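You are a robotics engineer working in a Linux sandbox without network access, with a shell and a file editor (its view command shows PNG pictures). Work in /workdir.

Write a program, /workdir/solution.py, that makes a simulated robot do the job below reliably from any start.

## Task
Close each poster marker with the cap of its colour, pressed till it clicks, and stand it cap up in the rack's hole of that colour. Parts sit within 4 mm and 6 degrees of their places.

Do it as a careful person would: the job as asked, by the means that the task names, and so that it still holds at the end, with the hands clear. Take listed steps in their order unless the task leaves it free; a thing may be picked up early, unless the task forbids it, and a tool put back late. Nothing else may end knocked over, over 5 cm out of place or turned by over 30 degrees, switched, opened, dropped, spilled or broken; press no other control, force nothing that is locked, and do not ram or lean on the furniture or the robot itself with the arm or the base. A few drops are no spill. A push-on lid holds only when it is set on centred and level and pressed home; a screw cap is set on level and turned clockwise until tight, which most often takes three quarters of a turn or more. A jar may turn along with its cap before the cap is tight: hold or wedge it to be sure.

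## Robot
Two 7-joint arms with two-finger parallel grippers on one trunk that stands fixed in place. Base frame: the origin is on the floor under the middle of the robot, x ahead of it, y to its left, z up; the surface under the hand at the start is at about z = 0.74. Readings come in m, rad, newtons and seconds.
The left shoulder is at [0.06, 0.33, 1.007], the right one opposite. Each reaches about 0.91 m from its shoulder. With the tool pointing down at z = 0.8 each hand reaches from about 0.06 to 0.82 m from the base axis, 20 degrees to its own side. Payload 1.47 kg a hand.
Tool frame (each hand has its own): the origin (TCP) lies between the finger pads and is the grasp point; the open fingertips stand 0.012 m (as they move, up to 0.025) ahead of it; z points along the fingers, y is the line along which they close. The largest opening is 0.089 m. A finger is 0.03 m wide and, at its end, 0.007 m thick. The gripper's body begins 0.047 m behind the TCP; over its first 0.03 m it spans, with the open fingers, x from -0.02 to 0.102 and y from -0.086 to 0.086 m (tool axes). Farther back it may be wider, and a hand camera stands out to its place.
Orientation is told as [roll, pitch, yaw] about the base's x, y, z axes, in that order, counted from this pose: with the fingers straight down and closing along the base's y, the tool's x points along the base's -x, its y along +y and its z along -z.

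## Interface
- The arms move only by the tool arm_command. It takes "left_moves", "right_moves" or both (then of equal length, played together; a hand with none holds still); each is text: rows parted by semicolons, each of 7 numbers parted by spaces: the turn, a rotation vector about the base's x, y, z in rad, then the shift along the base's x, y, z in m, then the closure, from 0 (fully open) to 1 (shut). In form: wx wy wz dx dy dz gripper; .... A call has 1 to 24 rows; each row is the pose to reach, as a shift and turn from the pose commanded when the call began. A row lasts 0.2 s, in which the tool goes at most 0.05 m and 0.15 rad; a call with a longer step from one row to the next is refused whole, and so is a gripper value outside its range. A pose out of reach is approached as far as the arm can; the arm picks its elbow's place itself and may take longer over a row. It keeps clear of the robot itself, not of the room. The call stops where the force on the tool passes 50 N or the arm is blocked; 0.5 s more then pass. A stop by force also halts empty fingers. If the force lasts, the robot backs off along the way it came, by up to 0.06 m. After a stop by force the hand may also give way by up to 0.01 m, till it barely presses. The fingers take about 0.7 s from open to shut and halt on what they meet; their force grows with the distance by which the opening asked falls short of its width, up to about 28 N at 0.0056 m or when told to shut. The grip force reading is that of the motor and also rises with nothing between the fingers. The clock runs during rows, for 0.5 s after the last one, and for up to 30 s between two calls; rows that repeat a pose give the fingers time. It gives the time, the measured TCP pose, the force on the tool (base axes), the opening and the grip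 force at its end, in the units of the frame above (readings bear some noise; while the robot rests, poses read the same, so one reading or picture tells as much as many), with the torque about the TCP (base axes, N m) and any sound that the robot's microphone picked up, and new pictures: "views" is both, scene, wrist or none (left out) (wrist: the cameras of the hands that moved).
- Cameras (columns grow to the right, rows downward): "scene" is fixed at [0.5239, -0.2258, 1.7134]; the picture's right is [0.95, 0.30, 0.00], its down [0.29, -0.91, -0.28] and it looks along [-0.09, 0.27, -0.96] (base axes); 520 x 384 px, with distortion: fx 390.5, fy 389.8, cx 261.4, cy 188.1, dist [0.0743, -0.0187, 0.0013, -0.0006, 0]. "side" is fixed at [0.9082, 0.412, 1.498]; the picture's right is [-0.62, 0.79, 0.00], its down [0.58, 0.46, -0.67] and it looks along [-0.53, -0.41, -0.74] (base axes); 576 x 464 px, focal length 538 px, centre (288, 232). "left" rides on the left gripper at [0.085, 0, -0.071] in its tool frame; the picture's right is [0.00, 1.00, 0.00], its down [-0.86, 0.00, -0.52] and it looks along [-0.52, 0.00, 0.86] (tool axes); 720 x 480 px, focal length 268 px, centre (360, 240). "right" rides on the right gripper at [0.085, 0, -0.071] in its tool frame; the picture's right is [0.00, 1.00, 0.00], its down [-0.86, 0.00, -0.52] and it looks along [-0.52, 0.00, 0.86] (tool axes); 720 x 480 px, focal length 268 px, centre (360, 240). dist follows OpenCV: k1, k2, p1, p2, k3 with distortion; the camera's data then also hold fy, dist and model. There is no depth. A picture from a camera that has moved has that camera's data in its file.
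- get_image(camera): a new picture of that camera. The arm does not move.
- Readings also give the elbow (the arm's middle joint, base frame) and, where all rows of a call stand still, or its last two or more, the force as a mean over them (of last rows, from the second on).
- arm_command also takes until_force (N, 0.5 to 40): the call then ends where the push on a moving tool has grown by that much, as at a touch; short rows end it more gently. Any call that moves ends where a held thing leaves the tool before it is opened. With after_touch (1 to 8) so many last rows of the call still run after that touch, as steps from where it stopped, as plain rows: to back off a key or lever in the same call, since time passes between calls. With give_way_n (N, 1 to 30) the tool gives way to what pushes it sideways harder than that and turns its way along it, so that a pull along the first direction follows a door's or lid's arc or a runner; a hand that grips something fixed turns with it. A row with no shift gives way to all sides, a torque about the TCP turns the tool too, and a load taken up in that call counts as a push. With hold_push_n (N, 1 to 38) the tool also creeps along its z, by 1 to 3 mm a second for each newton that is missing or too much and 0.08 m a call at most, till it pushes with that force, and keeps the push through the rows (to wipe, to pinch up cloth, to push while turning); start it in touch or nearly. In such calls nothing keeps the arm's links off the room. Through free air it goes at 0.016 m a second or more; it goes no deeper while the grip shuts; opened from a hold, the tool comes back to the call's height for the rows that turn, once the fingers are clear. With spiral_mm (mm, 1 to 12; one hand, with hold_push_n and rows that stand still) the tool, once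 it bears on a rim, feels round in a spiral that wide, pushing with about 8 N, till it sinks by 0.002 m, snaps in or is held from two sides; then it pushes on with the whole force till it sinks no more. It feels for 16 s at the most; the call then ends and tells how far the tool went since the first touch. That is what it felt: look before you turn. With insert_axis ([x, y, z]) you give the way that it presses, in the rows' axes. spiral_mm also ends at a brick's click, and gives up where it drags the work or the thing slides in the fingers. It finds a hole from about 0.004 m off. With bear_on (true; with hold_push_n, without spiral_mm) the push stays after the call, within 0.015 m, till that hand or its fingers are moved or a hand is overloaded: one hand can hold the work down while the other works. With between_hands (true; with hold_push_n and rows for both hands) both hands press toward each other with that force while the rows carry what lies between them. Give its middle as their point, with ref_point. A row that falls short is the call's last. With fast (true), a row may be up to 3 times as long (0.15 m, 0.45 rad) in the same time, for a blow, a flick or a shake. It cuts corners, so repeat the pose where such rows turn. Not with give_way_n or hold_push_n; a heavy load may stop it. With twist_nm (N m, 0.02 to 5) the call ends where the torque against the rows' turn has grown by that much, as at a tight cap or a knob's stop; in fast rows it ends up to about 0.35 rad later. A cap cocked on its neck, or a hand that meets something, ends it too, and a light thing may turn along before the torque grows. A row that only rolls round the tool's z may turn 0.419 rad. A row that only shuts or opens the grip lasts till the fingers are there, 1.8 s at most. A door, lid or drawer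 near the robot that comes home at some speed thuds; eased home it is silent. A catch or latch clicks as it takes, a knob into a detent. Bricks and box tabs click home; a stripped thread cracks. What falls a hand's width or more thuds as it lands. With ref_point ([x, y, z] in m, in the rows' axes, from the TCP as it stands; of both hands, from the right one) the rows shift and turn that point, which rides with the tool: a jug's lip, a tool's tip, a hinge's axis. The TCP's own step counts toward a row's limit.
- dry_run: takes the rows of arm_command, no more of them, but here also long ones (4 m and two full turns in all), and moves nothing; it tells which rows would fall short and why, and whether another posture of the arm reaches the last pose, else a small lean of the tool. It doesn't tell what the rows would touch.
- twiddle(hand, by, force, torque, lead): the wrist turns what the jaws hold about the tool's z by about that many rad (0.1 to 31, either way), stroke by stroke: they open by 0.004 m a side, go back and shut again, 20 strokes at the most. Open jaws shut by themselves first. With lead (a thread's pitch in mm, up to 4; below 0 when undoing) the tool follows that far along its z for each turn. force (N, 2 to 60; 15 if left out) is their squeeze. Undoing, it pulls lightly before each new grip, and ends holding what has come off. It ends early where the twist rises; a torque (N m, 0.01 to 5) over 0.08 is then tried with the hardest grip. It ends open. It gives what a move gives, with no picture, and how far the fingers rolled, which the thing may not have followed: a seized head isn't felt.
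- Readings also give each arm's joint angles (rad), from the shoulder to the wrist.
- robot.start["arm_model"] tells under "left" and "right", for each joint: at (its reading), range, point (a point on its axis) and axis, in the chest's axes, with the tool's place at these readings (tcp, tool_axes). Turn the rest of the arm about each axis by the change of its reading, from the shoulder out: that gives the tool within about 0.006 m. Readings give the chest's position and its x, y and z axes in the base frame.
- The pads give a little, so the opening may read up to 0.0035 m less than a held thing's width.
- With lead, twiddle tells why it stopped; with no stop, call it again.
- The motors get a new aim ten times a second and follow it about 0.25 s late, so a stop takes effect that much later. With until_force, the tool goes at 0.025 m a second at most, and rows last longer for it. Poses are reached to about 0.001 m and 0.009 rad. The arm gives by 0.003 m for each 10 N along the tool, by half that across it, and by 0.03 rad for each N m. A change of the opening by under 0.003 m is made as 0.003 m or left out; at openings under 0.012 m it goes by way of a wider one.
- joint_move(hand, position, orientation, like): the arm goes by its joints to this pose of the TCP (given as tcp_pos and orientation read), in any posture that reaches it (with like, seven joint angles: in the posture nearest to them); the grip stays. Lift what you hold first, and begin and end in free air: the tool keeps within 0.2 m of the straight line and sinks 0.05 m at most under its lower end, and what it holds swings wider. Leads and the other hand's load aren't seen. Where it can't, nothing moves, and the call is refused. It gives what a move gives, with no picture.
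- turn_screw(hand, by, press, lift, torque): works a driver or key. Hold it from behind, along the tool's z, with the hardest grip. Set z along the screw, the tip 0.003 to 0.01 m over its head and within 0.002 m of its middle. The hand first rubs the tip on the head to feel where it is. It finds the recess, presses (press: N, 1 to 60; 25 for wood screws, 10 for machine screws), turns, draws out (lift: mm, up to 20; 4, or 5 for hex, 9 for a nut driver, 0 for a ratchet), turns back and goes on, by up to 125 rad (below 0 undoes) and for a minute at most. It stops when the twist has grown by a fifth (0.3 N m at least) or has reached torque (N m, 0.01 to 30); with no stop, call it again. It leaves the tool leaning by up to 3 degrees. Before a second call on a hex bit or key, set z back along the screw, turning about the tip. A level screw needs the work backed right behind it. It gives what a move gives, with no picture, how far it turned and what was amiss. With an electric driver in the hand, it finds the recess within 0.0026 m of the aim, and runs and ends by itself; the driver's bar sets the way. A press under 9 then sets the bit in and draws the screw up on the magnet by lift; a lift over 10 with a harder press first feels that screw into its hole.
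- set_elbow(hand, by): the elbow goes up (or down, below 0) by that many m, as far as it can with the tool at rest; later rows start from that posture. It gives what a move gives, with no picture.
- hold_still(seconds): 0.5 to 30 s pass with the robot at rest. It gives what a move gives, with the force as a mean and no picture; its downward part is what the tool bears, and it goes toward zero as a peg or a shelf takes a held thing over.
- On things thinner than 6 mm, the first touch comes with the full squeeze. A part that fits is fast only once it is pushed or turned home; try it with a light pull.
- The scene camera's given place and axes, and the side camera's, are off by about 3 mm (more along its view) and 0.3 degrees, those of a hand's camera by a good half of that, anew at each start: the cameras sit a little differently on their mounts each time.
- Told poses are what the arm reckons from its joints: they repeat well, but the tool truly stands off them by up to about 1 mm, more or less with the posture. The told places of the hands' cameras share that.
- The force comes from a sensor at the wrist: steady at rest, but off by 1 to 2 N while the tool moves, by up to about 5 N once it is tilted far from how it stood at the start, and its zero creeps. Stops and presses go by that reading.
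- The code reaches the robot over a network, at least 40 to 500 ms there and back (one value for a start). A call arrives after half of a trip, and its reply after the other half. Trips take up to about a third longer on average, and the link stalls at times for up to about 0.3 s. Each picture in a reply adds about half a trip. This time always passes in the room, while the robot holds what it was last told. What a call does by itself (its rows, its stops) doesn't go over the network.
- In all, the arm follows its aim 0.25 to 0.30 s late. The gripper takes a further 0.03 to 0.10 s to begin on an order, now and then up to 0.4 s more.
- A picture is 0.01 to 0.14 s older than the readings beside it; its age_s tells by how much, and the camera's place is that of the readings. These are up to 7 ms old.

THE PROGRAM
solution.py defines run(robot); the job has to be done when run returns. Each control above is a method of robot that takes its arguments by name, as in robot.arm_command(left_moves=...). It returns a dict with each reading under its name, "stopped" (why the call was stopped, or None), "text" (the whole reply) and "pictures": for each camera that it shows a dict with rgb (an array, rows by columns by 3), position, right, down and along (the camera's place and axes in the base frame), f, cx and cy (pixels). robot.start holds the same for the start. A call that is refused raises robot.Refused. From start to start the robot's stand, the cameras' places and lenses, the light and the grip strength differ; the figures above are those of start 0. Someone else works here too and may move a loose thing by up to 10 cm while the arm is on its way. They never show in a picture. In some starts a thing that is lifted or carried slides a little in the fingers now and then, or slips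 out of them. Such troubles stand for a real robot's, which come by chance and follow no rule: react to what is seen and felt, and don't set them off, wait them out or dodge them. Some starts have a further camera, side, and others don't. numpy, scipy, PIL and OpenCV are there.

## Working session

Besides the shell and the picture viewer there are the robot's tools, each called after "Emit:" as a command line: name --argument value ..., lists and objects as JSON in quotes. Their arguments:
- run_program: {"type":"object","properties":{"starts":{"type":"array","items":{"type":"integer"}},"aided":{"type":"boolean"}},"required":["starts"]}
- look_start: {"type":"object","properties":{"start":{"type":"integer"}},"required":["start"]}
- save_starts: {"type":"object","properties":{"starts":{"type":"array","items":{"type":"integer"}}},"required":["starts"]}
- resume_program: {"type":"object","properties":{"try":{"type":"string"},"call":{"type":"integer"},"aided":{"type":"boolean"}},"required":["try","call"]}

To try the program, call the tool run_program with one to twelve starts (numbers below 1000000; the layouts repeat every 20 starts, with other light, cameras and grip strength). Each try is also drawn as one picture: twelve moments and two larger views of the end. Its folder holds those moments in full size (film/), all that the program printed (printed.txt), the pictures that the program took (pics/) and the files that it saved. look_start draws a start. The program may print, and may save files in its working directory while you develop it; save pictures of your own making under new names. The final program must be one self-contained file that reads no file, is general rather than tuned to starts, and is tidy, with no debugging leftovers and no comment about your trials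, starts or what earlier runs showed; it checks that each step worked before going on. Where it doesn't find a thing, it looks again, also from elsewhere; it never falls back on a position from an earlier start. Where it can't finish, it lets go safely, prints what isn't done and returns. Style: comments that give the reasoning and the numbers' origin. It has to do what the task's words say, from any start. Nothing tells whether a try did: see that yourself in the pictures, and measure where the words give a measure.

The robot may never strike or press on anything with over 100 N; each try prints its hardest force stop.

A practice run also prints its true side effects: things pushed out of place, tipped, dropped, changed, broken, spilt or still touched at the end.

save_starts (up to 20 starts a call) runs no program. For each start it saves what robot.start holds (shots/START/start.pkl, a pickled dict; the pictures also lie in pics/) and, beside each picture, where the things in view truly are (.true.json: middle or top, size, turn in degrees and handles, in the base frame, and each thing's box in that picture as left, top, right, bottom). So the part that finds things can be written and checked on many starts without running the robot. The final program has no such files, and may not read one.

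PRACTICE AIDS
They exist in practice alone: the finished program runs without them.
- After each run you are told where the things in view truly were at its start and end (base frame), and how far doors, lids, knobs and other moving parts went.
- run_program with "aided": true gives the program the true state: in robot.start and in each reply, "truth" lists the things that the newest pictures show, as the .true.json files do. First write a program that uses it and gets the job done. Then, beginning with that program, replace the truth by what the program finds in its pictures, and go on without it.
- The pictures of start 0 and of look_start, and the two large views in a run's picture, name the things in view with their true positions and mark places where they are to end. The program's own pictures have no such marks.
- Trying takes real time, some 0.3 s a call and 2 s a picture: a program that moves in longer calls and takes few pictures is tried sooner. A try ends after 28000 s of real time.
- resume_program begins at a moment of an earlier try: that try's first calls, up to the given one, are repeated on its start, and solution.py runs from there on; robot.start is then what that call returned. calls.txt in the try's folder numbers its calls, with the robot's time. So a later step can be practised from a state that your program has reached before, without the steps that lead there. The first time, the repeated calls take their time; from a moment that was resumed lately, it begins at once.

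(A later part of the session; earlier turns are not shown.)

```bash
cd /workdir; cat src/a_geometry.py src/b_motion.py
```

```text
"""Close each poster marker with its cap and stand it in the rack's hole of its colour.

One hand takes the marker across its barrel, the other takes the cap from above. They meet in the air, where each
hand's camera sees both parts, and press them together till the click is heard. The marker is then passed into a grip
from which the camera sees both its butt and the rack, and is stood in its hole. Every part is looked at just before
it is touched, and every step is checked; a part that was moved or has dropped is looked for again.

Lengths are in metres, angles in radians, forces in newtons; positions are in the base frame unless said otherwise.
"""
from collections import namedtuple

import cv2
import numpy as np
from scipy.optimize import linear_sum_assignment
from scipy.spatial.transform import Rotation

HANDS = ("left", "right")
COLOURS = ("red", "orange", "yellow", "green", "blue", "purple", "black")
UP = np.array([0.0, 0.0, 1.0])
DEG = np.pi / 180

# The parts' sizes, measured in rectified pictures of the hand cameras. A profile lists the pieces of a round body as
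# (from, to, radius at from, radius at to, is label), counted from the marker's butt or from the cap's mouth.
BARREL_R, SHOULDER, MARKER_L = 0.0080, 0.1047, 0.1283
CAP_R, CAP_L = 0.0090, 0.0340
LABEL = (0.0400, 0.0910)
BARREL = [(0.0, 0.001, 0.0072, BARREL_R, False), (0.001, LABEL[0], BARREL_R, BARREL_R, False),
          (LABEL[0], LABEL[1], 0.0082, 0.0082, True), (LABEL[1], SHOULDER, BARREL_R, BARREL_R, False)]
NIB = [(SHOULDER, 0.113, 0.0058, 0.0050, False), (0.113, 0.1205, 0.0050, 0.0031, False),
       (0.1205, 0.1265, 0.0022, 0.0020, False), (0.1265, MARKER_L, 0.0020, 0.0009, False)]
CAP = [(0.0, CAP_L - 0.001, CAP_R, CAP_R, False), (CAP_L - 0.001, CAP_L, CAP_R, CAP_R - 0.001, False)]
PROFILE = {"marker": np.array(BARREL + NIB, float), "cap": np.array(CAP, float),
           "closed": np.array(BARREL + [(a + SHOULDER, b + SHOULDER, *rest) for a, b, *rest in CAP], float)}

# The rack, in its own frame: the origin is the middle hole's mouth, x points from the colour dots to the holes.
HOLES, PITCH, HOLE_R, HOLE_DEPTH = 7, 0.038, 0.0097, 0.034
DOT_X, DOT_R = -0.024, 0.0075
# Balls (x, y, z, radius) from a hole's mouth that take in its colour marks: the dot, and the patch on the rack's front.
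COLOUR_MARKS = np.array([[DOT_X, 0, 0, 0.010], [-0.037, -0.007, -0.021, 0.012], [-0.037, 0.007, -0.021, 0.012]])
RACK_MIDDLE, RACK_HALF = np.array([-0.007, 0.0, -0.023]), np.array([0.030, 0.140, 0.023])
TABLE_Z = 0.74        # given as "about"; the true heights come from the rack's fit and from touch
BOARD_RISE = 0.009    # the work board's face above the table

FULL_OPENING = 0.089
CAMERA = np.array([0.085, 0.0, -0.071])     # a hand camera in its tool's frame


class Trouble(Exception):
    """A step did not work out; the job looks again and goes on from what it then finds."""


# ---------------------------------------------------------------------------------------------------------- geometry

def unit(v):
    v = np.asarray(v, float)
    return v / np.maximum(np.linalg.norm(v, axis=-1, keepdims=True), 1e-12)


def dot(a, b):
    return np.sum(a * b, axis=-1)


def across(v, axis):
    """The part of v at right angles to a unit axis."""
    return v - axis * dot(v, axis)[..., None]


def turn(rotvec):
    return Rotation.from_rotvec(rotvec).as_matrix()


def turn_between(R_from, R_to):
    """Rotation vector, in base axes, that takes one orientation to another."""
    return Rotation.from_matrix(R_to @ np.swapaxes(R_from, -1, -2)).as_rotvec()


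def swing(a, b):
    """Rotation vector of the shortest turn that takes direction a to direction b."""
    c = np.cross(a, b)
    return unit(c) * np.arctan2(np.linalg.norm(c), a @ b)


def frame(first, second):
    """Right-handed axes (as columns): the first along `first`, the second as near `second` as can be."""
    first, second = np.broadcast_arrays(unit(first), np.asarray(second, float))
    second = unit(across(second, first))
    return np.stack([first, second, np.cross(first, second)], axis=-1)


def level(azimuth):
    azimuth = np.asarray(azimuth, float)
    return np.stack([np.cos(azimuth), np.sin(azimuth), 0 * azimuth], axis=-1)


def around(axis, angles):
    """Unit vectors at right angles to an axis, at the given angles round it."""
    F = frame(axis, np.where(np.abs(axis[..., 2:]) < 0.9, UP, level(0.0)))
    angles = np.asarray(angles, float)[..., None]
    return F[..., 1] * np.cos(angles) + F[..., 2] * np.sin(angles)


def apply(R, v):
    return (R @ np.asarray(v, float)[..., None])[..., 0]


FINGERS_DOWN = np.diag([-1.0, 1.0, -1.0])   # the tool's axes at roll = pitch = yaw = 0


def from_angles(angles):
    return Rotation.from_euler("xyz", angles).as_matrix() @ FINGERS_DOWN


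def to_angles(R):
    """Roll, pitch and yaw. The roll is solved last, which stays exact where the tool is level (pitch 90 degrees)."""
    M = R @ FINGERS_DOWN
    yaw, pitch = np.arctan2(M[1, 0], M[0, 0]), np.arctan2(-M[2, 0], np.hypot(M[0, 0], M[1, 0]))
    rest = Rotation.from_euler("xyz", [0.0, pitch, yaw]).as_matrix().T @ M
    return [float(np.arctan2(rest[2, 1], rest[1, 1])), float(pitch), float(yaw)]


class Rod:
    """The place of a round part: a point (the marker's butt, the cap's mouth) and the axis from there on."""

    def __init__(self, base, axis):
        self.base, self.axis = np.asarray(base, float), unit(axis)

    def at(self, s):
        return self.base + self.axis * s

    def carried(self, p, R):
        """From a tool's frame into the base frame."""
        return Rod(p + apply(R, self.base), apply(R, self.axis))

    def seen_from(self, p, R):
        """From the base frame into a tool's frame."""
        return Rod(R.T @ (self.base - p), R.T @ self.axis)

    def slid(self, s):
        return Rod(self.at(s), self.axis)

    def reversed(self, length):
        return Rod(self.at(length), -self.axis)


def grip_of(s, ahead, angle):
    """A rod in the tool's frame, whose point s lies `ahead` of the TCP. At angle 0 its axis points back into the
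    gripper, at +90 degrees to the camera's side, at -90 degrees away from it."""
    axis = np.array([np.sin(angle), 0.0, -np.cos(angle)])
    return Rod(np.array([0.0, 0.0, ahead]) - axis * s, axis)


def tool_for(grip, rod, closing):
    """The tool pose(s) that put a gripped rod on `rod`, with the fingers closing along `closing`."""
    R = frame(rod.axis, closing) @ frame(grip.axis, [0.0, 1.0, 0.0]).T
    return rod.base - apply(R, grip.base), R


# --------------------------------------------------------------------------------------------------- the robot's shape

def finger_joint(opening):
    """Where a finger hangs on its 55 mm parallel links, (y, z) in the tool frame. With the tip 61 mm further on, this
    gives the stated 12 mm (open) to 25 mm (shut) of fingertip ahead of the TCP."""
    y = opening / 2 + 0.026
    return y, -0.091 + np.sqrt(0.055 ** 2 - (y - 0.035) ** 2)


def fingertip(opening):
    return finger_joint(opening)[1] + 0.061


def hand_balls(opening):
    """The hand as balls (x, y, z, radius) in the tool frame: from the stated sizes and from pictures of it."""
    y, z = finger_joint(opening)
    pad, tip = opening / 2, fingertip(opening)
    half = []
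    for k in range(6):
        r = 0.0035 + 0.0007 * k
        half += [(x * (0.015 - r), pad + r, tip - 0.0035 - 0.0075 * k, r) for x in (-1, -0.33, 0.33, 1)]
    for x in (-0.007, 0.007):
        half += [(x, pad + 0.014, z + 0.012, 0.010), (x, y, z, 0.010), (x, y - 0.014, z + 0.004, 0.010),
                 (x, 0.6 * y + 0.019, z - 0.016, 0.012), (x, 0.3 * y + 0.033, z - 0.032, 0.014)]
    half += [(0, 0.033, -0.067, 0.022), (0, 0.011, -0.067, 0.022), (0, 0.025, -0.090, 0.029)]
    middle = [(0, 0, -0.095, 0.034), (0, 0, -0.120, 0.042), (0, 0, -0.150, 0.043), (0, 0, -0.185, 0.046),
              (0, 0, -0.220, 0.050), (0.050, 0, -0.108, 0.012), (0.068, 0, -0.098, 0.012), (0.092, 0, -0.083, 0.027)]
    half = np.array(half)
    return np.vstack([half, half * [1, -1, 1, 1], middle])


def rod_balls(kind, rod):
    length = PROFILE[kind][-1, 1]
    s = np.linspace(0.007, length - 0.007, int(length / 0.009))[:, None]
    return np.c_[rod.at(s), np.full(len(s), CAP_R)]


def placed(balls, p, R):
    """Balls of the tool frame at one or many tool poses."""
    centres = p[..., None, :] + balls[:, :3] @ np.swapaxes(R, -1, -2)
    return np.concatenate([centres, np.broadcast_to(balls[:, 3:], centres.shape[:-1] + (1,))], axis=-1)


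def ball_gap(a, b):
    """The least gap between two sets of balls, for each of many poses."""
    A, B = a[..., :3], b[..., :3]
    square = dot(A, A)[..., :, None] + dot(B, B)[..., None, :] - 2 * A @ np.swapaxes(B, -1, -2)
    gap = np.sqrt(np.maximum(square, 0)) - a[..., :, None, 3] - b[..., None, :, 3]
    return gap.min(axis=(-1, -2))


class Arm:
    """Kinematics of one arm, from robot.start["arm_model"], for many postures at once."""
    # A posture with the elbow up and the wrist bent; joint 1 is counted toward the middle on both arms.
    EASY = np.array([0.45, 0.35, -0.15, 1.9, 0.0, 0.8, 0.0])

    def __init__(self, model, chest, chest_axes):
        self.zero, self.range = np.array(model["at"]), np.array(model["range"])
        self.points = chest + np.array(model["point"]) @ chest_axes
        self.axes = unit(np.array(model["axis"]) @ chest_axes)
        self.tcp = chest + np.array(model["tcp"]) @ chest_axes
        self.tool = Rotation.from_matrix((np.array(model["tool_axes"]) @ chest_axes).T).as_matrix()
        self.shoulder = self.points[0]
        self.skew = np.array([np.cross(np.eye(3), a) for a in self.axes])

    def forward(self, Q):
        """TCP, tool axes, and each joint's point and axis."""
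        change = Q - self.zero
        R, t = np.broadcast_to(np.eye(3), (len(Q), 3, 3)), np.zeros((len(Q), 3))
        points, axes = np.empty((len(Q), 7, 3)), np.empty((len(Q), 7, 3))
        for j, K in enumerate(self.skew):
            points[:, j], axes[:, j] = R @ self.points[j] + t, R @ self.axes[j]
            a = change[:, j, None, None]
            R = R @ (np.eye(3) + np.sin(a) * K + (1 - np.cos(a)) * (K @ K))
            t = points[:, j] - R @ self.points[j]
        return R @ self.tcp + t, R @ self.tool, points, axes

    def links(self, points):
        """The upper arm, forearm and wrist as balls; their radii are taken generously from the pictures."""
        shoulder, elbow, wrist = points[:, 0], points[:, 3], points[:, 5]
        chain = [(0.5 * (shoulder + elbow), 0.08), (elbow, 0.08), (wrist, 0.06)]
        chain += [(elbow + f * (wrist - elbow), 0.075 - 0.015 * f) for f in (0.25, 0.5, 0.75)]
        return np.stack([np.c_[c, np.full(len(c), r)] for c, r in chain], axis=1)

    def strain(self, Q):
        """How awkward postures are: near a joint's end, elbow low or stretched, wrist straight (ill conditioned)."""
        room = np.minimum(Q - self.range[:, 0], self.range[:, 1] - Q)
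        return (np.sum(8 * np.maximum(0.45 - room, 0) ** 2, axis=1) + 0.6 * (Q[:, 2] - self.EASY[2]) ** 2
                + 0.1 * (Q[:, 0] - self.EASY[0]) ** 2 + 0.04 * Q[:, 4] ** 2
                + 4 * np.maximum(0.4 - np.abs(Q[:, 5]), 0) ** 2 + 2 * np.maximum(0.9 - Q[:, 3], 0) ** 2)

    def inverse(self, p, R, Q, relax=False, steps=14):
        """Damped least squares from the postures Q. With relax, the spare joint is used to lessen the strain."""
        Q = np.array(Q, float)
        for step in range(steps + 1):
            at, axes_now, points, axes = self.forward(Q)
            error = np.c_[p - at, 0.3 * turn_between(axes_now, R)]
            if step == steps:
                room = np.minimum(Q - self.range[:, 0], self.range[:, 1] - Q).min(axis=1)
                return Q, (np.linalg.norm(error, axis=1) < 0.001) & (room > 0.07)
            Jt = np.concatenate([np.cross(axes, at[:, None] - points), 0.3 * axes], axis=2)
            J = np.swapaxes(Jt, 1, 2)
            pull = np.zeros_like(Q)
            if relax and step < steps - 4:
                slope = np.stack([self.strain(Q + 0.01 * e) - self.strain(Q - 0.01 * e) for e in np.eye(7)], axis=1)
                pull = np.clip(-0.15 * slope / 0.02, -0.2, 0.2)
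            move = pull + apply(Jt, np.linalg.solve(J @ Jt + 1e-4 * np.eye(6), (error - apply(J, pull))[..., None])[..., 0])
            Q += move * np.minimum(1, 0.5 / np.abs(move).max(axis=1, initial=1e-9))[:, None]
            if relax:
                Q[:, 6] = (Q[:, 6] + np.pi) % (2 * np.pi) - np.pi
            Q[:, :6] = np.clip(Q[:, :6], self.range[:6, 0], self.range[:6, 1])

    def postures(self, p, R):
        """The easiest posture for each of many tool poses, and its strain (infinite where there is none)."""
        seeds = np.repeat(self.EASY[None], 3, axis=0)
        seeds[:, 4] = (0.0, 1.5, -1.5)
        Q, P, RR = np.tile(seeds, (len(p), 1)), np.repeat(p, 3, axis=0), np.repeat(R, 3, axis=0)
        _, axes_now, _, axes = self.forward(Q)
        x_now, x_asked, spin = axes_now[:, :, 0], RR[:, :, 0], axes[:, 6]
        Q[:, 6] += np.arctan2(dot(np.cross(x_now, x_asked), spin), dot(x_now, x_asked))
        Q, solved = self.inverse(P, RR, Q, relax=True, steps=24)
        strain = np.where(solved, self.strain(Q), np.inf).reshape(-1, 3)
        best = strain.argmin(axis=1)
        return Q.reshape(-1, 3, 7)[np.arange(len(p)), best], strain.min(axis=1)


# ------------------------------------------------------------------------------------------- what is known of the bench

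class Part:
    """A marker, a cap or a closed marker. Its rod is None while it is in a hand or its place is unknown."""

    def __init__(self, colour, kind):
        self.colour, self.kind = colour, kind
        self.length = PROFILE[kind][-1, 1]
        self.radius = BARREL_R if kind == "marker" else CAP_R
        self.rod = None
        self.sure = False                   # its rod was seen from more than one side
        self.fast = self.racked = False     # the cap has clicked; the marker stands in its hole

    def __str__(self):
        return f"{self.colour} {'closed marker' if self.kind == 'closed' else self.kind}"


class Bench:
    def __init__(self):
        self.parts = {(colour, kind): Part(colour, kind) for colour in COLOURS for kind in ("marker", "cap")}
        self.rack = None                      # (origin, axes)
        self.order = None                     # the holes' colours, along the rack's y
        self.chocks = None                    # balls round the markers' first places, where low blocks stay behind
        self.floor = TABLE_Z + BOARD_RISE     # height of the board's face
        self.middle = np.array([0.6, 0.0, self.floor])     # where the hands meet; at first the middle of their reach

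    def set_rack(self, origin, axes):
        """The hands meet 0.11 m in front of the rack, which leaves their bodies room beside the markers in it."""
        self.rack, self.middle = (origin, axes), np.r_[origin[0] - 0.11, origin[1], self.floor]
        for part in self.parts.values():
            if part.racked:
                part.rod = self.seat(part.colour)

    def mouth(self, colour):
        return self.rack[0] + self.rack[1][:, 1] * PITCH * (self.order.index(colour) - HOLES // 2)

    def seat(self, colour):
        return Rod(self.mouth(colour) - HOLE_DEPTH * UP, UP)

    def height(self, balls):
        """How far a set of balls is above the board, for each of many poses."""
        return (balls[..., 2] - balls[..., 3]).min(axis=-1) - self.floor

    def gap(self, balls, but=None):
        """The least gap from a set of balls to the rack and the parts, for each of many poses."""
        gap = np.ones(balls.shape[:-2])
        if self.rack:
            outside = np.abs((balls[..., :3] - self.rack[0]) @ self.rack[1] - RACK_MIDDLE) - RACK_HALF
            gap = (np.linalg.norm(np.maximum(outside, 0), axis=-1) - balls[..., 3]).min(axis=-1)
        things = [rod_balls(part.kind, part.rod) for part in self.parts.values() if part.rod and part is not but]
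        return np.minimum(gap, ball_gap(balls, np.vstack(things))) if things else gap


# -------------------------------------------------------------------------------------------------------------- moving

class Hand:
    """One arm and its gripper: the newest readings, and the part it holds with that part's rod in the tool frame."""

    def __init__(self, name, start):
        self.name, self.side, self.other = name, 1 if name == "left" else -1, None
        self.arm = Arm(start["arm_model"][name], np.array(start["chest position"]), np.array(start["chest axes"]))
        self.load = self.grip = None
        self.read(start)
        self.closure = float(np.clip(1 - self.opening / FULL_OPENING, 0, 1))

    def read(self, reply):
        self.p, self.R = np.array(reply[f"{self.name}_tcp_pos"]), from_angles(reply[f"{self.name}_orientation"])
        self.q, self.force = np.array(reply[f"{self.name}_joint angles"]), np.array(reply[f"{self.name}_ft_force"])
        self.opening = reply[f"{self.name}_opening"]

    @property
    def rod(self):
        return self.grip.carried(self.p, self.R)

    @property
    def held_at(self):
        """How far along its load the hand holds it."""
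        return (np.array([0.0, 0.0, 0.018]) - self.grip.base) @ self.grip.axis

    def is_near(self, p, R):
        """Whether a pose is so near that a straight move there needs no check."""
        return np.linalg.norm(p - self.p) < 0.025 and np.linalg.norm(turn_between(self.R, R)) < 0.4

    def shape(self, opening=None, loaded=True):
        """The hand and its load as balls. They swell by 5 % of their distance behind the TCP, since a small error in
        the tool's direction or in this model counts for more back there."""
        balls = hand_balls(self.opening if opening is None else opening)
        balls[:, 3] += 0.05 * np.maximum(-balls[:, 2] - 0.01, 0)
        return np.vstack([balls, rod_balls(self.load.kind, self.grip)]) if self.load and loaded else balls

    def whole(self, Q, shape):
        """Hand and arm as balls in the base frame, at each of the postures Q."""
        p, R, points, _ = self.arm.forward(np.atleast_2d(Q))
        return np.concatenate([placed(shape, p, R), self.arm.links(points)], axis=1)

    def effort(self, Q):
        """A small cost for the way to postures Q; the last joint, which only rolls the hand, counts less."""
        return 0.12 * np.linalg.norm((Q - self.q) * [1, 1, 1, 1, 0.7, 0.7, 0.4], axis=-1)


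class Body:
    """Moves the arms without touching what the bench is known to hold."""
    # Gaps kept on free paths. That to the board clears a standing cap, wherever someone may have put it. That to known
    # things allows for joint_move, which ends up to 0.08 rad off the posture asked and so strays on the way; it also
    # wants a few centimetres between the arms. From a tight end of a path, each gap has to grow at the rate below it.
    MARGINS = np.array([0.06, 0.025, 0.05])
    WIDENING = np.array([0.5, 0.25, 0.25])

    def __init__(self, robot, bench):
        self.robot, self.bench = robot, bench
        self.hands = left, right = [Hand(name, robot.start) for name in HANDS]
        left.other, right.other = right, left
        self.random = np.random.default_rng(0)
        self.clicked = False

    def call(self, control, **arguments):
        """Every move goes through here, so that no click and no lost part is missed."""
        reply = getattr(self.robot, control)(**arguments)
        self.clicked |= any(word in str(reply.get("heard")) for word in ("snap", "click"))
        for hand in self.hands:
            hand.read(reply)
        lost = [hand for hand in self.hands if hand.load and hand.opening < 0.003]
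        if lost:
            names = " and the ".join(str(hand.load) for hand in lost)
            for hand in lost:
                part, rod, hand.load, hand.grip = hand.load, hand.rod, None, None
                if part is not hand.other.load:     # it is looked for, and kept off, straight below
                    fall = self.bench.height(rod_balls(part.kind, rod))
                    part.rod, part.sure = Rod(rod.base - fall * UP, rod.axis), False
            raise Trouble(f"the {names} slipped out of the fingers")
        return reply

    def play(self, rows, **options):
        texts = {f"{hand.name}_moves": "; ".join(" ".join(f"{v:.5f}" for v in (*row, hand.closure)) for row in steps)
                 for hand, steps in rows.items()}
        return self.call("arm_command", **texts, **options)

    def glide(self, hand, p, R=None, touch=None):
        """A straight move at 0.1 m/s at most. With touch (N) it ends where that force is met, and tells if it was."""
        change = np.r_[turn_between(hand.R, hand.R if R is None else R), p - hand.p]
        count = int(np.clip(np.ceil(max(np.linalg.norm(change[:3]) / 0.1, np.linalg.norm(change[3:]) / 0.02)), 1, 23))
        rows = change * np.minimum(np.arange(1, count + 2) / count, 1)[:, None]
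        stopped = self.play({hand: rows}, **({"until_force": touch} if touch else {}))["stopped"]
        if stopped and touch:
            return True
        if stopped or np.linalg.norm(hand.p - p) > 0.006:
            raise Trouble(f"the {hand.name} arm fell short: {stopped or 'out of reach'}")
        return False

    def back_off(self, hand, distance):
        self.glide(hand, hand.p - hand.R[:, 2] * distance)

    def open(self, hand, opening):
        hand.load = hand.grip = None
        if abs(hand.opening - opening) > 0.002 or hand.closure == 1:
            hand.closure = 1 - opening / FULL_OPENING
            self.play({hand: np.zeros((1, 6))})

    def shut(self, hand):
        hand.closure = 1.0
        self.play({hand: np.zeros((2, 6))})

    def room(self, hand, Q):
        """The least gaps to the board, the things on it and the other arm (three columns) at each of the postures Q."""
        balls, other = hand.whole(Q, hand.shape()), hand.other.whole(hand.other.q, hand.other.shape())
        return np.c_[self.bench.height(balls), self.bench.gap(balls), ball_gap(balls, other)]

    def route(self, hand, goal, thorough):
        """Postures that lead to `goal` on straight lines in joint space: directly, by rising or drawing back first,
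        or by way of a random posture. Near its two ends a path may be as tight as those ends are. A thorough search
        tries more detours, and then narrower margins."""
        ends, count = np.array([hand.q, goal]), 200 if thorough else 20
        end_room, (end_p, end_R, _, _) = self.room(hand, ends), hand.arm.forward(ends)
        vias = ends[0] + self.random.uniform(-0.1, 1.1, (count, 1)) * (goal - ends[0])
        vias += self.random.normal(0, 1, (count, 7)) * self.random.uniform(0.05, 0.45, (count, 1))
        vias = np.clip(vias, hand.arm.range[:, 0] + 0.15, hand.arm.range[:, 1] - 0.15)
        vias = vias[np.argsort(np.linalg.norm(vias[:, None] - ends, axis=2).sum(axis=1) + hand.arm.strain(vias))]
        paths = [ends]
        for shift in (0.05 * UP, -0.06 * end_R[:, :, 2], 0.12 * UP, 0.08 * (UP - end_R[:, :, 2])):
            (first, last), solved = hand.arm.inverse(end_p + shift, end_R, ends)
            paths += [path for path, fine in (([ends[0], first, goal], solved[0]), ([ends[0], last, goal], solved[1]),
                                              ([ends[0], first, last, goal], solved.all())) if fine]
        paths += [[ends[0], via, goal] for via in vias]
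        for share in (1.0, 0.3) if thorough else (1.0,):
            for path in paths if end_room[1].min() > 0 else ():
                Q = np.vstack([np.linspace(a, b, 4 + int(np.abs(b - a).max() / 0.08)) for a, b in zip(path, path[1:])])
                from_ends = np.linalg.norm(hand.arm.forward(Q)[0][:, None] - end_p, axis=2)[:, :, None]
                needed = np.minimum(share * self.MARGINS, (end_room + share * self.WIDENING * from_ends).min(axis=1))
                needed -= 0.002
                if np.all(self.room(hand, Q[::4]) > needed[::4]) and np.all(self.room(hand, Q) > needed):
                    return path
        return None

    def try_travel(self, hand, goal, shoo=True):
        """Go to a posture through free air, if there is a way. With shoo, the other arm makes way if it has to."""
        for far in (False, True) if shoo else ():
            if self.room(hand, goal)[0, 2] > self.MARGINS[2] and self.follow(hand, self.route(hand, goal, False)):
                return True
            self.stand_by(hand.other, far)
        return self.follow(hand, self.route(hand, goal, True))

    def travel(self, hand, goal, shoo=True):
        if not self.try_travel(hand, goal, shoo):
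            raise Trouble(f"no free way for the {hand.name} arm")

    def follow(self, hand, path):
        if path is None:
            return False
        for a, b in zip(path, path[1:]):
            # Long swings are split, the more so near things, so that the arm keeps to the path that was checked.
            near = self.room(hand, np.linspace(a, b, 9))[:, 1].min() < 0.05
            longest = np.abs((b - a) * [1, 1, 1, 1, 1, 1, 0.6]).max()
            for q in np.linspace(a, b, 2 + int(longest / (0.6 if near else 1.1)))[1:]:
                self.swing_to(hand, q)
        return True

    def swing_to(self, hand, q):
        """One straight leg in joint space. joint_move won't pass as near the other arm as rows will, so where it
        refuses, the tool is led along the same path by rows."""
        Q = np.linspace(hand.q, q, 2 + int(np.abs(q - hand.q).sum() / 0.06))[1:]
        p, R = hand.arm.forward(Q)[:2]
        try:
            stopped = self.call("joint_move", hand=hand.name, position=p[-1].tolist(), orientation=to_angles(R[-1]),
                                like=q.tolist())["stopped"]
        except self.robot.Refused:
            for k in range(0, len(Q), 24):
                if stopped := self.play({hand: np.c_[turn_between(hand.R, R[k:k + 24]), p[k:k + 24] - hand.p]})["stopped"]:
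                    break
        if stopped or np.linalg.norm(hand.p - p[-1]) > 0.01:
            raise Trouble(f"the {hand.name} arm fell short: {stopped or 'out of reach'}")

    def stand_by(self, hand, far=False):
        """Wait on the arm's own side, fingers down: over the board, or far off and high."""
        place = np.array([0.42, 0.36 * hand.side, 1.05]) if far else self.bench.middle + [-0.03, 0.24 * hand.side, 0.22]
        R = turn(UP * np.arange(0, 360, 30)[:, None] * DEG) @ FINGERS_DOWN
        cost, Q = self.rate(hand, [(np.tile(place, (len(R), 1)), R)], hand.shape())
        cost[self.room(hand, Q).min(axis=1) < 0.01] = np.inf
        if np.isfinite(cost.min()) and np.linalg.norm(hand.p - place) > 0.02:
            self.follow(hand, self.route(hand, Q[cost.argmin()], True))

    def rate(self, hand, stations, shape, but=None, sink=0.0):
        """The cost of each of many ways to do a step, and the posture to begin it in. A way is a row of tool poses
        (stations) that are joined by straight moves: the pose of the work comes first, the one to begin at last.
        Where the board is meant to be touched, it is taken to lie lower by `sink`."""
        balls = [placed(shape, p, R) for p, R in stations]
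        aside = np.min([self.bench.gap(at_station, but) for at_station in balls], axis=0)
        gap = np.minimum(aside, np.min([self.bench.height(at_station) for at_station in balls], axis=0) + sink)
        cost, postures = np.full(len(gap), np.inf), np.tile(hand.q, (len(gap), 1))
        # Fingers that point upward or back at the robot only lead to contorted postures.
        pointing = stations[0][1][:, :, 2]
        free = np.flatnonzero((gap > 0) & (pointing[:, 2] < 0.2) & (pointing[:, 0] > -0.75))
        if len(free):
            Q, strain = hand.arm.postures(stations[0][0][free], stations[0][1][free])
            for p, R in stations[1:]:
                Q, solved = hand.arm.inverse(p[free], R[free], Q, steps=6)
                strain = np.where(solved, np.maximum(strain, hand.arm.strain(Q)), np.inf)
            links = hand.arm.links(hand.arm.forward(Q)[2])
            strain[np.minimum(self.bench.gap(links), self.bench.height(links)) < 0.01] = np.inf
            cost[free] = strain + hand.effort(Q) + (100 * np.maximum(0.006 - gap, 0) + 15 * np.maximum(0.02 - aside, 0))[free]
            postures[free] = Q
        return cost, postures
```

```bash
cd /workdir; cat src/c1_fit.py
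```

```text
# ------------------------------------------------------------------------------------------------ reading the pictures

def ramp(x, zero, one):
    return np.clip((x - zero) / (one - zero), 0, 1)


def tone(rgb):
    """Colours on a log scale, where a change of light is a mere shift; the 8 keeps the grain in dark places small."""
    return np.log1p(np.maximum(rgb, 0) / 8)


def hue_and_light(colours):
    """Brightness and two colour differences. The latter count more: black and the board differ in little else."""
    return colours @ np.array([[1 / 3, -2.0, 0.0], [1 / 3, 2.0, -2.0], [1 / 3, 0.0, 2.0]], np.float32)


TONE_STEP = tone(255.0) / 63
STUFFS = COLOURS + ("label", "wood", "hole", "dot")


def likeness_table():
    """For each stuff and each of 64^3 tones, how much they are alike. The ranges were read off the cameras' pictures."""
    tones = np.stack(np.meshgrid(*[np.arange(64) * TONE_STEP] * 3, indexing="ij"), axis=-1).reshape(-1, 3)
    H, S, V = cv2.cvtColor((8 * np.expm1(tones) / 255).astype(np.float32)[:, None], cv2.COLOR_RGB2HSV)[:, 0].T

    def hue(low, high):
        return ramp(np.abs((H - (low + high) / 2 + 180) % 360 - 180) - (high - low) / 2, 7, 0)

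    def paint(low, high, saturation):
        return hue(low, high) * ramp(S, saturation - 0.15, saturation) * ramp(V, 0.05, 0.12)

    # Black is told from the shadows on the board by the board's excess of green.
    green_excess = tones[:, 1] - (tones[:, 0] + tones[:, 2]) / 2
    black = np.maximum(ramp(V, 0.15, 0.09), ramp(green_excess, 0.085, 0.05) * ramp(V, 0.6, 0.4))
    wood, glare = hue(22, 48) * ramp(S, 0.65, 0.5) * ramp(V, 0.3, 0.45), ramp(V, 0.8, 0.9) * ramp(S, 0.3, 0.2)
    rows = [paint(-12, 8, 0.5), paint(20, 34, 0.62), paint(46, 64, 0.5), paint(128, 158, 0.48), paint(218, 234, 0.58),
            paint(246, 275, 0.42), black * ramp(np.ptp(tones, axis=1), 0.55, 0.4),
            ramp(S, 0.36, 0.26) * ramp(V, 0.3, 0.48), np.maximum(wood, 0.8 * glare),
            ramp(V, 0.55, 0.3) * np.maximum(hue(5, 55), ramp(V, 0.2, 0.12))]
    return np.array(rows + [np.maximum(1 - np.maximum(rows[-1], rows[-2]), 0.3)], np.float32)


LIKENESS = likeness_table()


def likeness(stuff, tones):
    r, g, b = np.moveaxis(np.minimum(tones / TONE_STEP + 0.5, 63).astype(np.int32), -1, 0)
    return LIKENESS[stuff, r << 12 | g << 6 | b]


class View:
    """A picture with its camera, and the robot's shape (as balls) at that time."""
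    BOARD_HUE = np.array([-0.24, 0.0, 0.04])     # tone(rgb) - tone(g) of the work board

    def __init__(self, camera, picture, hands):
        self.camera = camera
        self.hand = hand = next((hand for hand in hands if hand.name == camera), None)
        self.own_balls = placed(hand_balls(hand.opening), hand.p, hand.R) if hand else np.zeros((0, 4))
        self.robot_balls = np.vstack([other.whole(other.q, np.zeros((0, 4)))[0] for other in hands] + [
            placed(hand_balls(other.opening) + [0, 0, 0, 0.0015], other.p, other.R) for other in hands if other is not hand])
        self.position = np.array(picture["position"], float)
        self.axes = Rotation.from_matrix(np.array([picture[k] for k in ("right", "down", "along")]).T).as_matrix()
        self.focal = np.array([picture["f"], picture.get("fy", picture["f"])])
        self.centre = np.array([picture["cx"], picture["cy"]]) - 0.5
        self.dist = np.array(picture["dist"]) if "dist" in picture else None
        self.rgb = cv2.GaussianBlur(np.asarray(picture["rgb"], np.float32), (0, 0), 0.7)
        self.size = np.array(self.rgb.shape[1::-1])
        pixels = (np.stack(np.meshgrid(*(np.arange(0, n, 2) for n in self.size)), axis=-1) - self.centre) / self.focal
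        if self.dist is not None:
            pixels = cv2.undistortPoints(pixels.reshape(-1, 1, 2), np.eye(3), self.dist).reshape(pixels.shape)
        self.rays = np.dstack([pixels, np.ones(pixels.shape[:2])]) @ self.axes.T     # of every other pixel; depth 1

        # The board's even colour serves to take out the camera's colour cast.
        spots = self.on_plane(self.rays[::3, ::3].reshape(-1, 3), TABLE_Z)
        colours = self.rgb[::6, ::6].reshape(-1, 3)
        hues = tone(colours) - tone(colours[:, 1:2])
        board = (np.abs(hues - self.BOARD_HUE).max(axis=1) < 0.1) & (colours[:, 1] < 130) & within_reach(spots)
        if board.sum() > 50:
            self.rgb *= np.exp(1.1 * (self.BOARD_HUE - np.median(hues[board], axis=0))).astype(np.float32)

    def correct(self, step):
        """Shift and turn the camera in its own axes."""
        axes = self.axes @ turn(step[3:])
        self.position, self.rays, self.axes = self.position + self.axes @ step[:3], self.rays @ self.axes @ axes.T, axes

    def on_plane(self, rays, height):
        return self.position + rays * ((height - self.position[2]) / np.minimum(rays[..., 2], -1e-6))[..., None]

    def project(self, local):
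        """Pixels of points in the camera's own axes."""
        xy = np.clip(local[..., :2] / np.maximum(local[..., 2:], 0.005), -30, 30)
        if self.dist is not None:
            k1, k2, p1, p2, k3 = self.dist
            square = np.minimum(dot(xy, xy), 1.5)[..., None]
            xy = (xy * (1 + square * (k1 + square * (k2 + square * k3)) + 2 * xy @ [[p2], [p1]]) + square * [p2, p1])
        return xy * self.focal + self.centre

    def sample(self, pixels):
        return cv2.remap(self.rgb, pixels.astype(np.float32), None, cv2.INTER_LINEAR, borderMode=cv2.BORDER_REPLICATE)

    def cover(self, balls, rack):
        """For every other pixel, the depth at which the robot, these balls or the rack's box block the sight."""
        depth = np.full(self.rays.shape[:2], 9.0, np.float32)
        balls = np.vstack([self.own_balls, self.robot_balls, *balls])
        local, radius = (balls[:, :3] - self.position) @ self.axes, balls[:, 3]
        # The camera's own fingers also spoil the outline of what lies just before them.
        front = local[:, 2] - 0.7 * radius - 0.015 * (np.arange(len(balls)) < len(self.own_balls))
        # A hand's camera sits inside one of its hand's balls; those that reach behind the lens are left out.
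        order = [i for i in np.argsort(-front) if local[i, 2] > radius[i] + 0.003]
        local, radius = local[order, None], radius[order, None, None]
        rims = local + around(unit(local), np.arange(12) * 30 * DEG) * radius / np.sqrt(
            1 - radius ** 2 / dot(local, local)[..., None])
        for rim, z in zip(np.round(self.project(rims) * 4).astype(np.int32), front[order]):
            cv2.fillConvexPoly(depth, rim, float(z), shift=3)
        if rack:
            start, rays = (self.position - rack[0]) @ rack[1] - RACK_MIDDLE, self.rays @ rack[1] + 1e-9
            half = np.sign(rays) * (RACK_HALF + [0.002, 0.002, 0.0])
            enter, leave = ((-half - start) / rays).max(axis=2), ((half - start) / rays).min(axis=2)
            depth = np.where((enter < leave) & (enter > 0), np.minimum(depth, enter), depth)
        if self.hand:
            depth[int(self.centre[1] + 0.7 * self.focal[1]) // 2:] = 0     # the gripper's palm fills the bottom rows
        depth[[0, 1, -2, -1]] = depth[:, [0, 1, -2, -1]] = 0
        return depth


def within_reach(spots):
    return (np.abs(spots[..., 0] - 0.65) < 0.35) & (np.abs(spots[..., 1]) < 0.65)


def uncovered(cover, pixels, depth):
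    column, row = np.moveaxis(np.clip(pixels / 2 + 0.5, 0, np.array(cover.shape[::-1]) - 1).astype(np.int32), -1, 0)
    return (depth > 0.02) & (depth < cover[row, column] + 0.001)


def spread_of(millimetres, degrees):
    return np.r_[np.array(millimetres) * 0.001, np.array(degrees) * DEG] + 1e-5


# How far a guess may be off, along and about a thing's axes. Those of a part are its own axis, a direction that is
# level or the one in which the fingers close, and the third.
MOUNT_SPREAD = spread_of((1.7, 1.7, 2.7), (0.2, 0.2, 0.2))      # a hand camera's, as stated; a fixed one has twice that
PICTURE_SPREAD = spread_of((0.6, 0.6, 0.6), (0.08, 0.08, 0.08))     # the told poses are off by up to 1 mm
RACK_SPREAD = spread_of((8, 8, 1), (0.1, 0.1, 4))
UPRIGHT = spread_of((0, 8, 8), (0, 0, 0))
LYING = spread_of((8, 8, 0), (0, 0, 10))
LEANING = spread_of((6, 6, 6), (0, 6, 6))
HELD = spread_of((2, 0.4, 1.5), (0, 1.2, 0.5))
HELD_REACH = spread_of((4, 2, 3), (0, 4, 1.5))      # how far round its guess a held part is looked for
SLID_REACH = spread_of((15, 1, 4), (0, 5, 1))       # and if it may have slid in the fingers,
SWUNG_REACH = spread_of((15, 1, 10), (0, 40, 1))    # or have swung round in them
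LEAST_REACH = spread_of((1, 1, 1), (1, 1, 1))
RACKED = spread_of((4, 0.7, 0.7), (0, 3, 3))        # the hole leaves the marker 3.4 mm of play over 34 mm

Match = namedtuple("Match", "score seen origin axes")


class Shape:
    """Something to be found by its outline. `origin` and `axes` are the guess of its pose, and `spread` tells how far
    that may be off along and about those axes. Each point of the outline has a stuff inside and maybe one outside."""
    part = inside = outside = reach = lever = None
    # What an edge counts for if the colour inside it is wrong, or is whitish as under glare. These are raised only
    # where the place is known roughly, since they also let other things pass for the shape.
    lenience = sheen = 0.0
    spill = 0.5      # how much the inside's colour counts against an edge if it is also found outside
    hiding = 1.0     # how much a point that is out of sight counts against a pose

    def __init__(self, origin, axes, spread):
        self.origin, self.axes, self.spread = origin, axes, np.array(spread)

    def outline(self, eye):
        """For each of many camera places in the shape's frame: the points, the outline's direction there, a direction
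        that leads outward, and whether the inside may be any colour."""
        raise NotImplementedError

    def drawn(self, position, camera_axes, origins, axes, stride=1):
        """The outline at many poses, in a camera's axes: its points, and the outward normals of the planes through
        the camera that touch it there."""
        eye = apply(np.swapaxes(axes, 1, 2), position - origins)[:, None]
        points, tangent, outward, glossy, shown = self.outline(eye, slice(None, None, stride))
        normals = unit(np.cross(tangent, points - eye))
        normals *= np.sign(dot(normals, outward))[..., None]
        to_camera = np.swapaxes(camera_axes.T @ axes, 1, 2)
        return (points - eye) @ to_camera, normals @ to_camera, glossy, shown

    def evidence(self, view, cover, origins, axes, width, stride=1):
        """How well the colours at `width` on either side of each outline point agree with it, and if it is in sight."""
        points, normals, glossy, shown = self.drawn(view.position, view.axes, origins, axes, stride)
        pixels, depth = view.project(points), np.maximum(points[..., 2], 0.005)
        outward, scale = unit(normals[..., :2]), view.focal[0] / depth[..., None]
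        deep = np.maximum(self.reach[::stride, None] * scale, 1.2)
        step = outward * np.clip(width * scale, 1.2, deep)
        # The rim of a glossy part mirrors what is round it, so its colour is also taken from further in.
        core, inner, outer = (tone(view.sample(pixels + offset)) for offset in (-outward * deep, -step, step))
        inside, outside = self.inside[::stride], self.outside[::stride]
        doubt = np.maximum(np.maximum(0.6 * glossy, self.lenience), self.sheen * likeness(STUFFS.index("label"), inner))
        right_inside = np.maximum(np.maximum(likeness(inside, inner), 0.9 * likeness(inside, core)), doubt)
        right_outside = np.where(outside < 0, 1 - self.spill * likeness(inside, outer), likeness(outside, outer))
        contrast = np.sum(hue_and_light(inner - outer) ** 2, axis=-1)
        seen = shown & uncovered(cover, pixels - step, depth) & uncovered(cover, pixels + 0.5 * step, depth)
        return right_inside * right_outside * contrast / (contrast + 0.05) * seen, seen

    def score(self, looks, origins, axes, width, stride=1):
        """How well many poses fit all of the looks, each a view and its cover: a miss in one of them spoils it."""
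        product = 1.0
        for view, cover in looks:
            evidence, seen = self.evidence(view, cover, origins, axes, width, stride)
            product *= 0.02 + np.sum(evidence + 0.1 * self.hiding * ~seen, axis=1) / np.sum(seen + self.hiding * ~seen, axis=1)
        return product ** (1 / len(looks))

    def scattered(self, origins, axes, count, spread, random):
        origins, axes = np.repeat(origins, count, axis=0), np.repeat(axes, count, axis=0)
        steps = random.normal(0, 1, (len(origins), 6)) * spread * random.uniform(0.2, 1.2, (len(origins), 1))
        steps[::count] = 0
        return origins + apply(axes, steps[:, :3]), axes @ turn(steps[:, 3:])

    def likelihood(self, origins, axes, reach):
        """A factor that favours poses near the guess, so that a highlight or a thing behind can't lead a search off."""
        away = np.c_[origins - self.origin, turn_between(self.axes, axes)].reshape(-1, 2, 3) @ self.axes
        return 1 / (1 + 0.07 * np.sum((away.reshape(-1, 6) / np.maximum(reach, LEAST_REACH)) ** 2, axis=1))

    def search(self, looks, origins, axes, freedom, random, guided=False):
        """The best pose near any of many: the best few are scattered again and again, ever more finely. The match tells
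        the score, and the share of the outline in sight, in the look where each is least."""
        def rate(origins, axes, width, stride=1):
            return self.score(looks, origins, axes, width, stride) * (self.likelihood(origins, axes, freedom) if guided else 1)

        score = np.concatenate([rate(origins[k:k + 2000], axes[k:k + 2000], 0.006, 3) for k in range(0, len(origins), 2000)])
        for width, kept in ((0.005, 24), (0.0035, 12), (0.002, 8), (0.0012, 5), (0.0008, 4), (0.0008, 3)):
            if len(looks) > 1 and width < 0.002:     # two cameras don't agree more closely than this
                break
            best = np.argsort(-score)[:kept]
            spread = np.minimum(freedom, 0.8 * width * np.repeat([1, 1 / self.lever], 3))
            origins, axes = self.scattered(origins[best], axes[best], 200 // kept, spread, random)
            score = rate(origins, axes, width)
        origin, axes = origins[score.argmax()], axes[score.argmax()]
        evidence, seen = np.concatenate([self.evidence(*look, origin[None], axes[None], 0.002) for look in looks], axis=1)
        return Match(np.min(evidence.sum(axis=1) / (seen.sum(axis=1) + 2)), seen.mean(axis=1).min(), origin, axes)

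    def search_around(self, looks, reach, random, count=1000):
        poses = self.scattered(self.origin[None], self.axes[None], count, reach, random)
        return self.search(looks, *poses, reach, random, guided=True)

    def edges(self, view, cover, origin, axes):
        """Where the outline's points truly lie in the picture, to a part of a pixel, and how far to trust each."""
        points, normals = self.drawn(view.position, view.axes, origin[None], axes[None])[:2]
        pixels, normals = view.project(points[0]), unit(normals[0, :, :2])
        for _ in range(3):
            profile = hue_and_light(view.sample(pixels[:, None] + normals[:, None] * np.linspace(-2.5, 2.5, 11)[:, None]))
            inner, outer = profile[:, :2].mean(axis=1, keepdims=True), profile[:, -2:].mean(axis=1, keepdims=True)
            share = dot(profile - outer, inner - outer) / (dot(inner - outer, inner - outer) + 1e-3)
            pixels = pixels + normals * 5.5 * (np.clip(share, 0, 1).mean(axis=1, keepdims=True) - 0.5)
        return pixels, self.evidence(view, cover, origin[None], axes[None], 0.001)[0][0] ** 2


class RackShape(Shape):
    """The rims of the holes and of the colour dots."""
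    lever = 0.11

    def __init__(self, origin, axes):
        super().__init__(origin, axes, RACK_SPREAD)
        hole, self.is_dot, angle = (x.ravel() for x in np.meshgrid(
            np.arange(HOLES), [0, 1], np.arange(10) * 36 * DEG, indexing="ij"))
        self.radial = level(angle)
        self.points = (np.c_[DOT_X * self.is_dot, PITCH * (hole - HOLES // 2), 0 * hole]
                       + self.radial * np.where(self.is_dot, DOT_R, HOLE_R)[:, None])
        self.inside = np.where(self.is_dot, STUFFS.index("dot"), STUFFS.index("hole"))
        self.outside, self.reach = np.full(len(hole), STUFFS.index("wood")), np.full(len(hole), 0.0045)

    def outline(self, eye, which):
        return self.points[which], np.cross(UP, self.radial[which]), self.radial[which], 0, True


class PartShape(Shape):
    """A round part: its two sides, the rims of its ends and those of its label. Its axis is x, its origin at `pivot`."""

    def __init__(self, part, rod, pivot, side, spread):
        super().__init__(rod.at(pivot), frame(rod.axis, side), spread)
        self.part, self.pivot, self.lever = part, pivot, part.length / 2
        profile, paint, label = PROFILE[part.kind], STUFFS.index(part.colour), STUFFS.index("label")
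        rows = []    # s, radius, side (or 0 on a rim), angle on the rim, way the rim faces, is an end, inside, outside
        for a, b, r_a, r_b, is_label in profile:
            count = round((b - a) / (0.0025 if part.kind == "cap" else 0.004))
            rows += [(a + f * (b - a), r_a + f * (r_b - r_a), side, 0, 0, 0, label if is_label else paint, -1)
                     for f in (np.arange(count) + 0.5) / max(count, 1) for side in (-1, 1)]
        rims = [(0.0, profile[0, 2], -1, 1, -1), (part.length, profile[-1, 3], 1, 1, -1)]
        if part.kind != "cap":
            rims += [(LABEL[0], BARREL_R, 1, 0, label), (LABEL[1], BARREL_R, -1, 0, label)]
        if part.kind != "marker":
            rims += [(part.length - 0.0004, CAP_R - 0.0007, 1, -1, -1)]
        rows += [(s, r, 0, angle * DEG, facing, is_end, paint, outside) for s, r, facing, is_end, outside in rims
                 for angle in (np.linspace(-54, 54, 7 if part.kind == "cap" else 13) if r > 0.005 else [0])]
        self.rows = np.array(rows)
        self.inside, self.outside = self.rows[:, 6].astype(int), self.rows[:, 7].astype(int)
        self.reach = 0.6 * self.rows[:, 1]

    @property
    def rod(self):
        return Rod(self.origin, self.axes[:, 0]).slid(-self.pivot)

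    def outline(self, eye, which):
        s, radius, side, angle, facing, is_end = self.rows[which, :6].T
        s = s - self.pivot
        # Of an end that faces the camera the far rim is the outline; such a face may mirror the window.
        beyond = (eye[..., 0] - s) * facing > 0
        face_shows = (is_end > 0) & beyond
        angle = (np.arctan2(eye[..., 2], eye[..., 1]) + angle + np.pi * face_shows
                 + side * np.arccos(np.minimum(radius / np.hypot(eye[..., 1], eye[..., 2] + 1e-9), 1)))
        cos, sin, nought, on_rim = np.cos(angle), np.sin(angle), 0 * angle, side == 0
        radial = np.maximum(np.abs(side), is_end)
        return (np.stack([s + nought, radius * cos, radius * sin], axis=-1),
                np.stack([~on_rim + nought, -sin * on_rim, cos * on_rim], axis=-1),
                np.stack([facing + nought, radial * cos, radial * sin], axis=-1), face_shows,
                np.where(is_end < 0, beyond, ~(face_shows & (facing > 0) & (self.lenience > 0))))


def adjust(sightings, calibrate=False):
    """Least squares over the poses of the shapes and small corrections to those of the cameras, each held back by its
    spread. A sighting is (shape, view, edge pixels, weights). As all that one picture shows shares that picture's
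    correction, the shapes come out well placed to one another. With calibrate, each camera's seat on its mount is an
    unknown too, shared by all its pictures; the corrections to these seats are returned."""
    shapes, views = (list(dict.fromkeys(sighting[k] for sighting in sightings)) for k in (0, 1))
    cameras = list(dict.fromkeys(view.camera for view in views))
    spread = np.array([shape.spread for shape in shapes] + [PICTURE_SPREAD] * len(views)
                      + [MOUNT_SPREAD * (1 if name in HANDS else 2) * (1 if calibrate else 0.01) for name in cameras])
    x = np.zeros_like(spread)

    def moved(origin, axes, step):
        return origin + axes @ step[:3], axes @ turn(step[3:])

    for tolerance in (12.0, 5.0, 2.0, 1.0, 0.6, 0.6):     # pixels; points further off than this count for little
        normal_matrix, gradient = np.diag(spread.ravel() ** -2.0), -(x / spread ** 2).ravel()
        for shape, view, pixels, weights in sightings:
            i, j = shapes.index(shape), [len(shapes) + views.index(view), cameras.index(view.camera) - len(cameras)]
            origin, axes = moved(shape.origin, shape.axes, x[i])
            position, camera_axes = moved(view.position, view.axes, x[j].sum(axis=0))
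            points, normals = (a[0] for a in shape.drawn(position, camera_axes, origin[None], axes[None])[:2])
            error = dot(pixels - view.project(points), unit(normals[:, :2]))
            slope = normals * (view.focal[0] / np.maximum(
                points[:, 2] * np.linalg.norm(normals[:, :2], axis=1), 0.005))[:, None]
            to_shape = camera_axes.T @ axes
            J = np.zeros((len(points), len(spread), 6))
            J[:, i] = np.c_[slope @ to_shape, np.cross(points - (origin - position) @ camera_axes, slope) @ to_shape]
            J[:, j] = -np.c_[slope, np.cross(points, slope)][:, None]
            # Neighbouring points err alike, so each is trusted only to a pixel.
            J, weights = J.reshape(len(points), -1), weights / (1 + (error / tolerance) ** 2)
            normal_matrix += J.T @ (J * weights[:, None])
            gradient += J.T @ (error * weights)
        x += np.linalg.solve(normal_matrix, gradient).reshape(x.shape)
    for shape, step in zip(shapes, x):
        shape.origin, shape.axes = moved(shape.origin, shape.axes, step)
    return dict(zip(cameras, x[-len(cameras):]))
```

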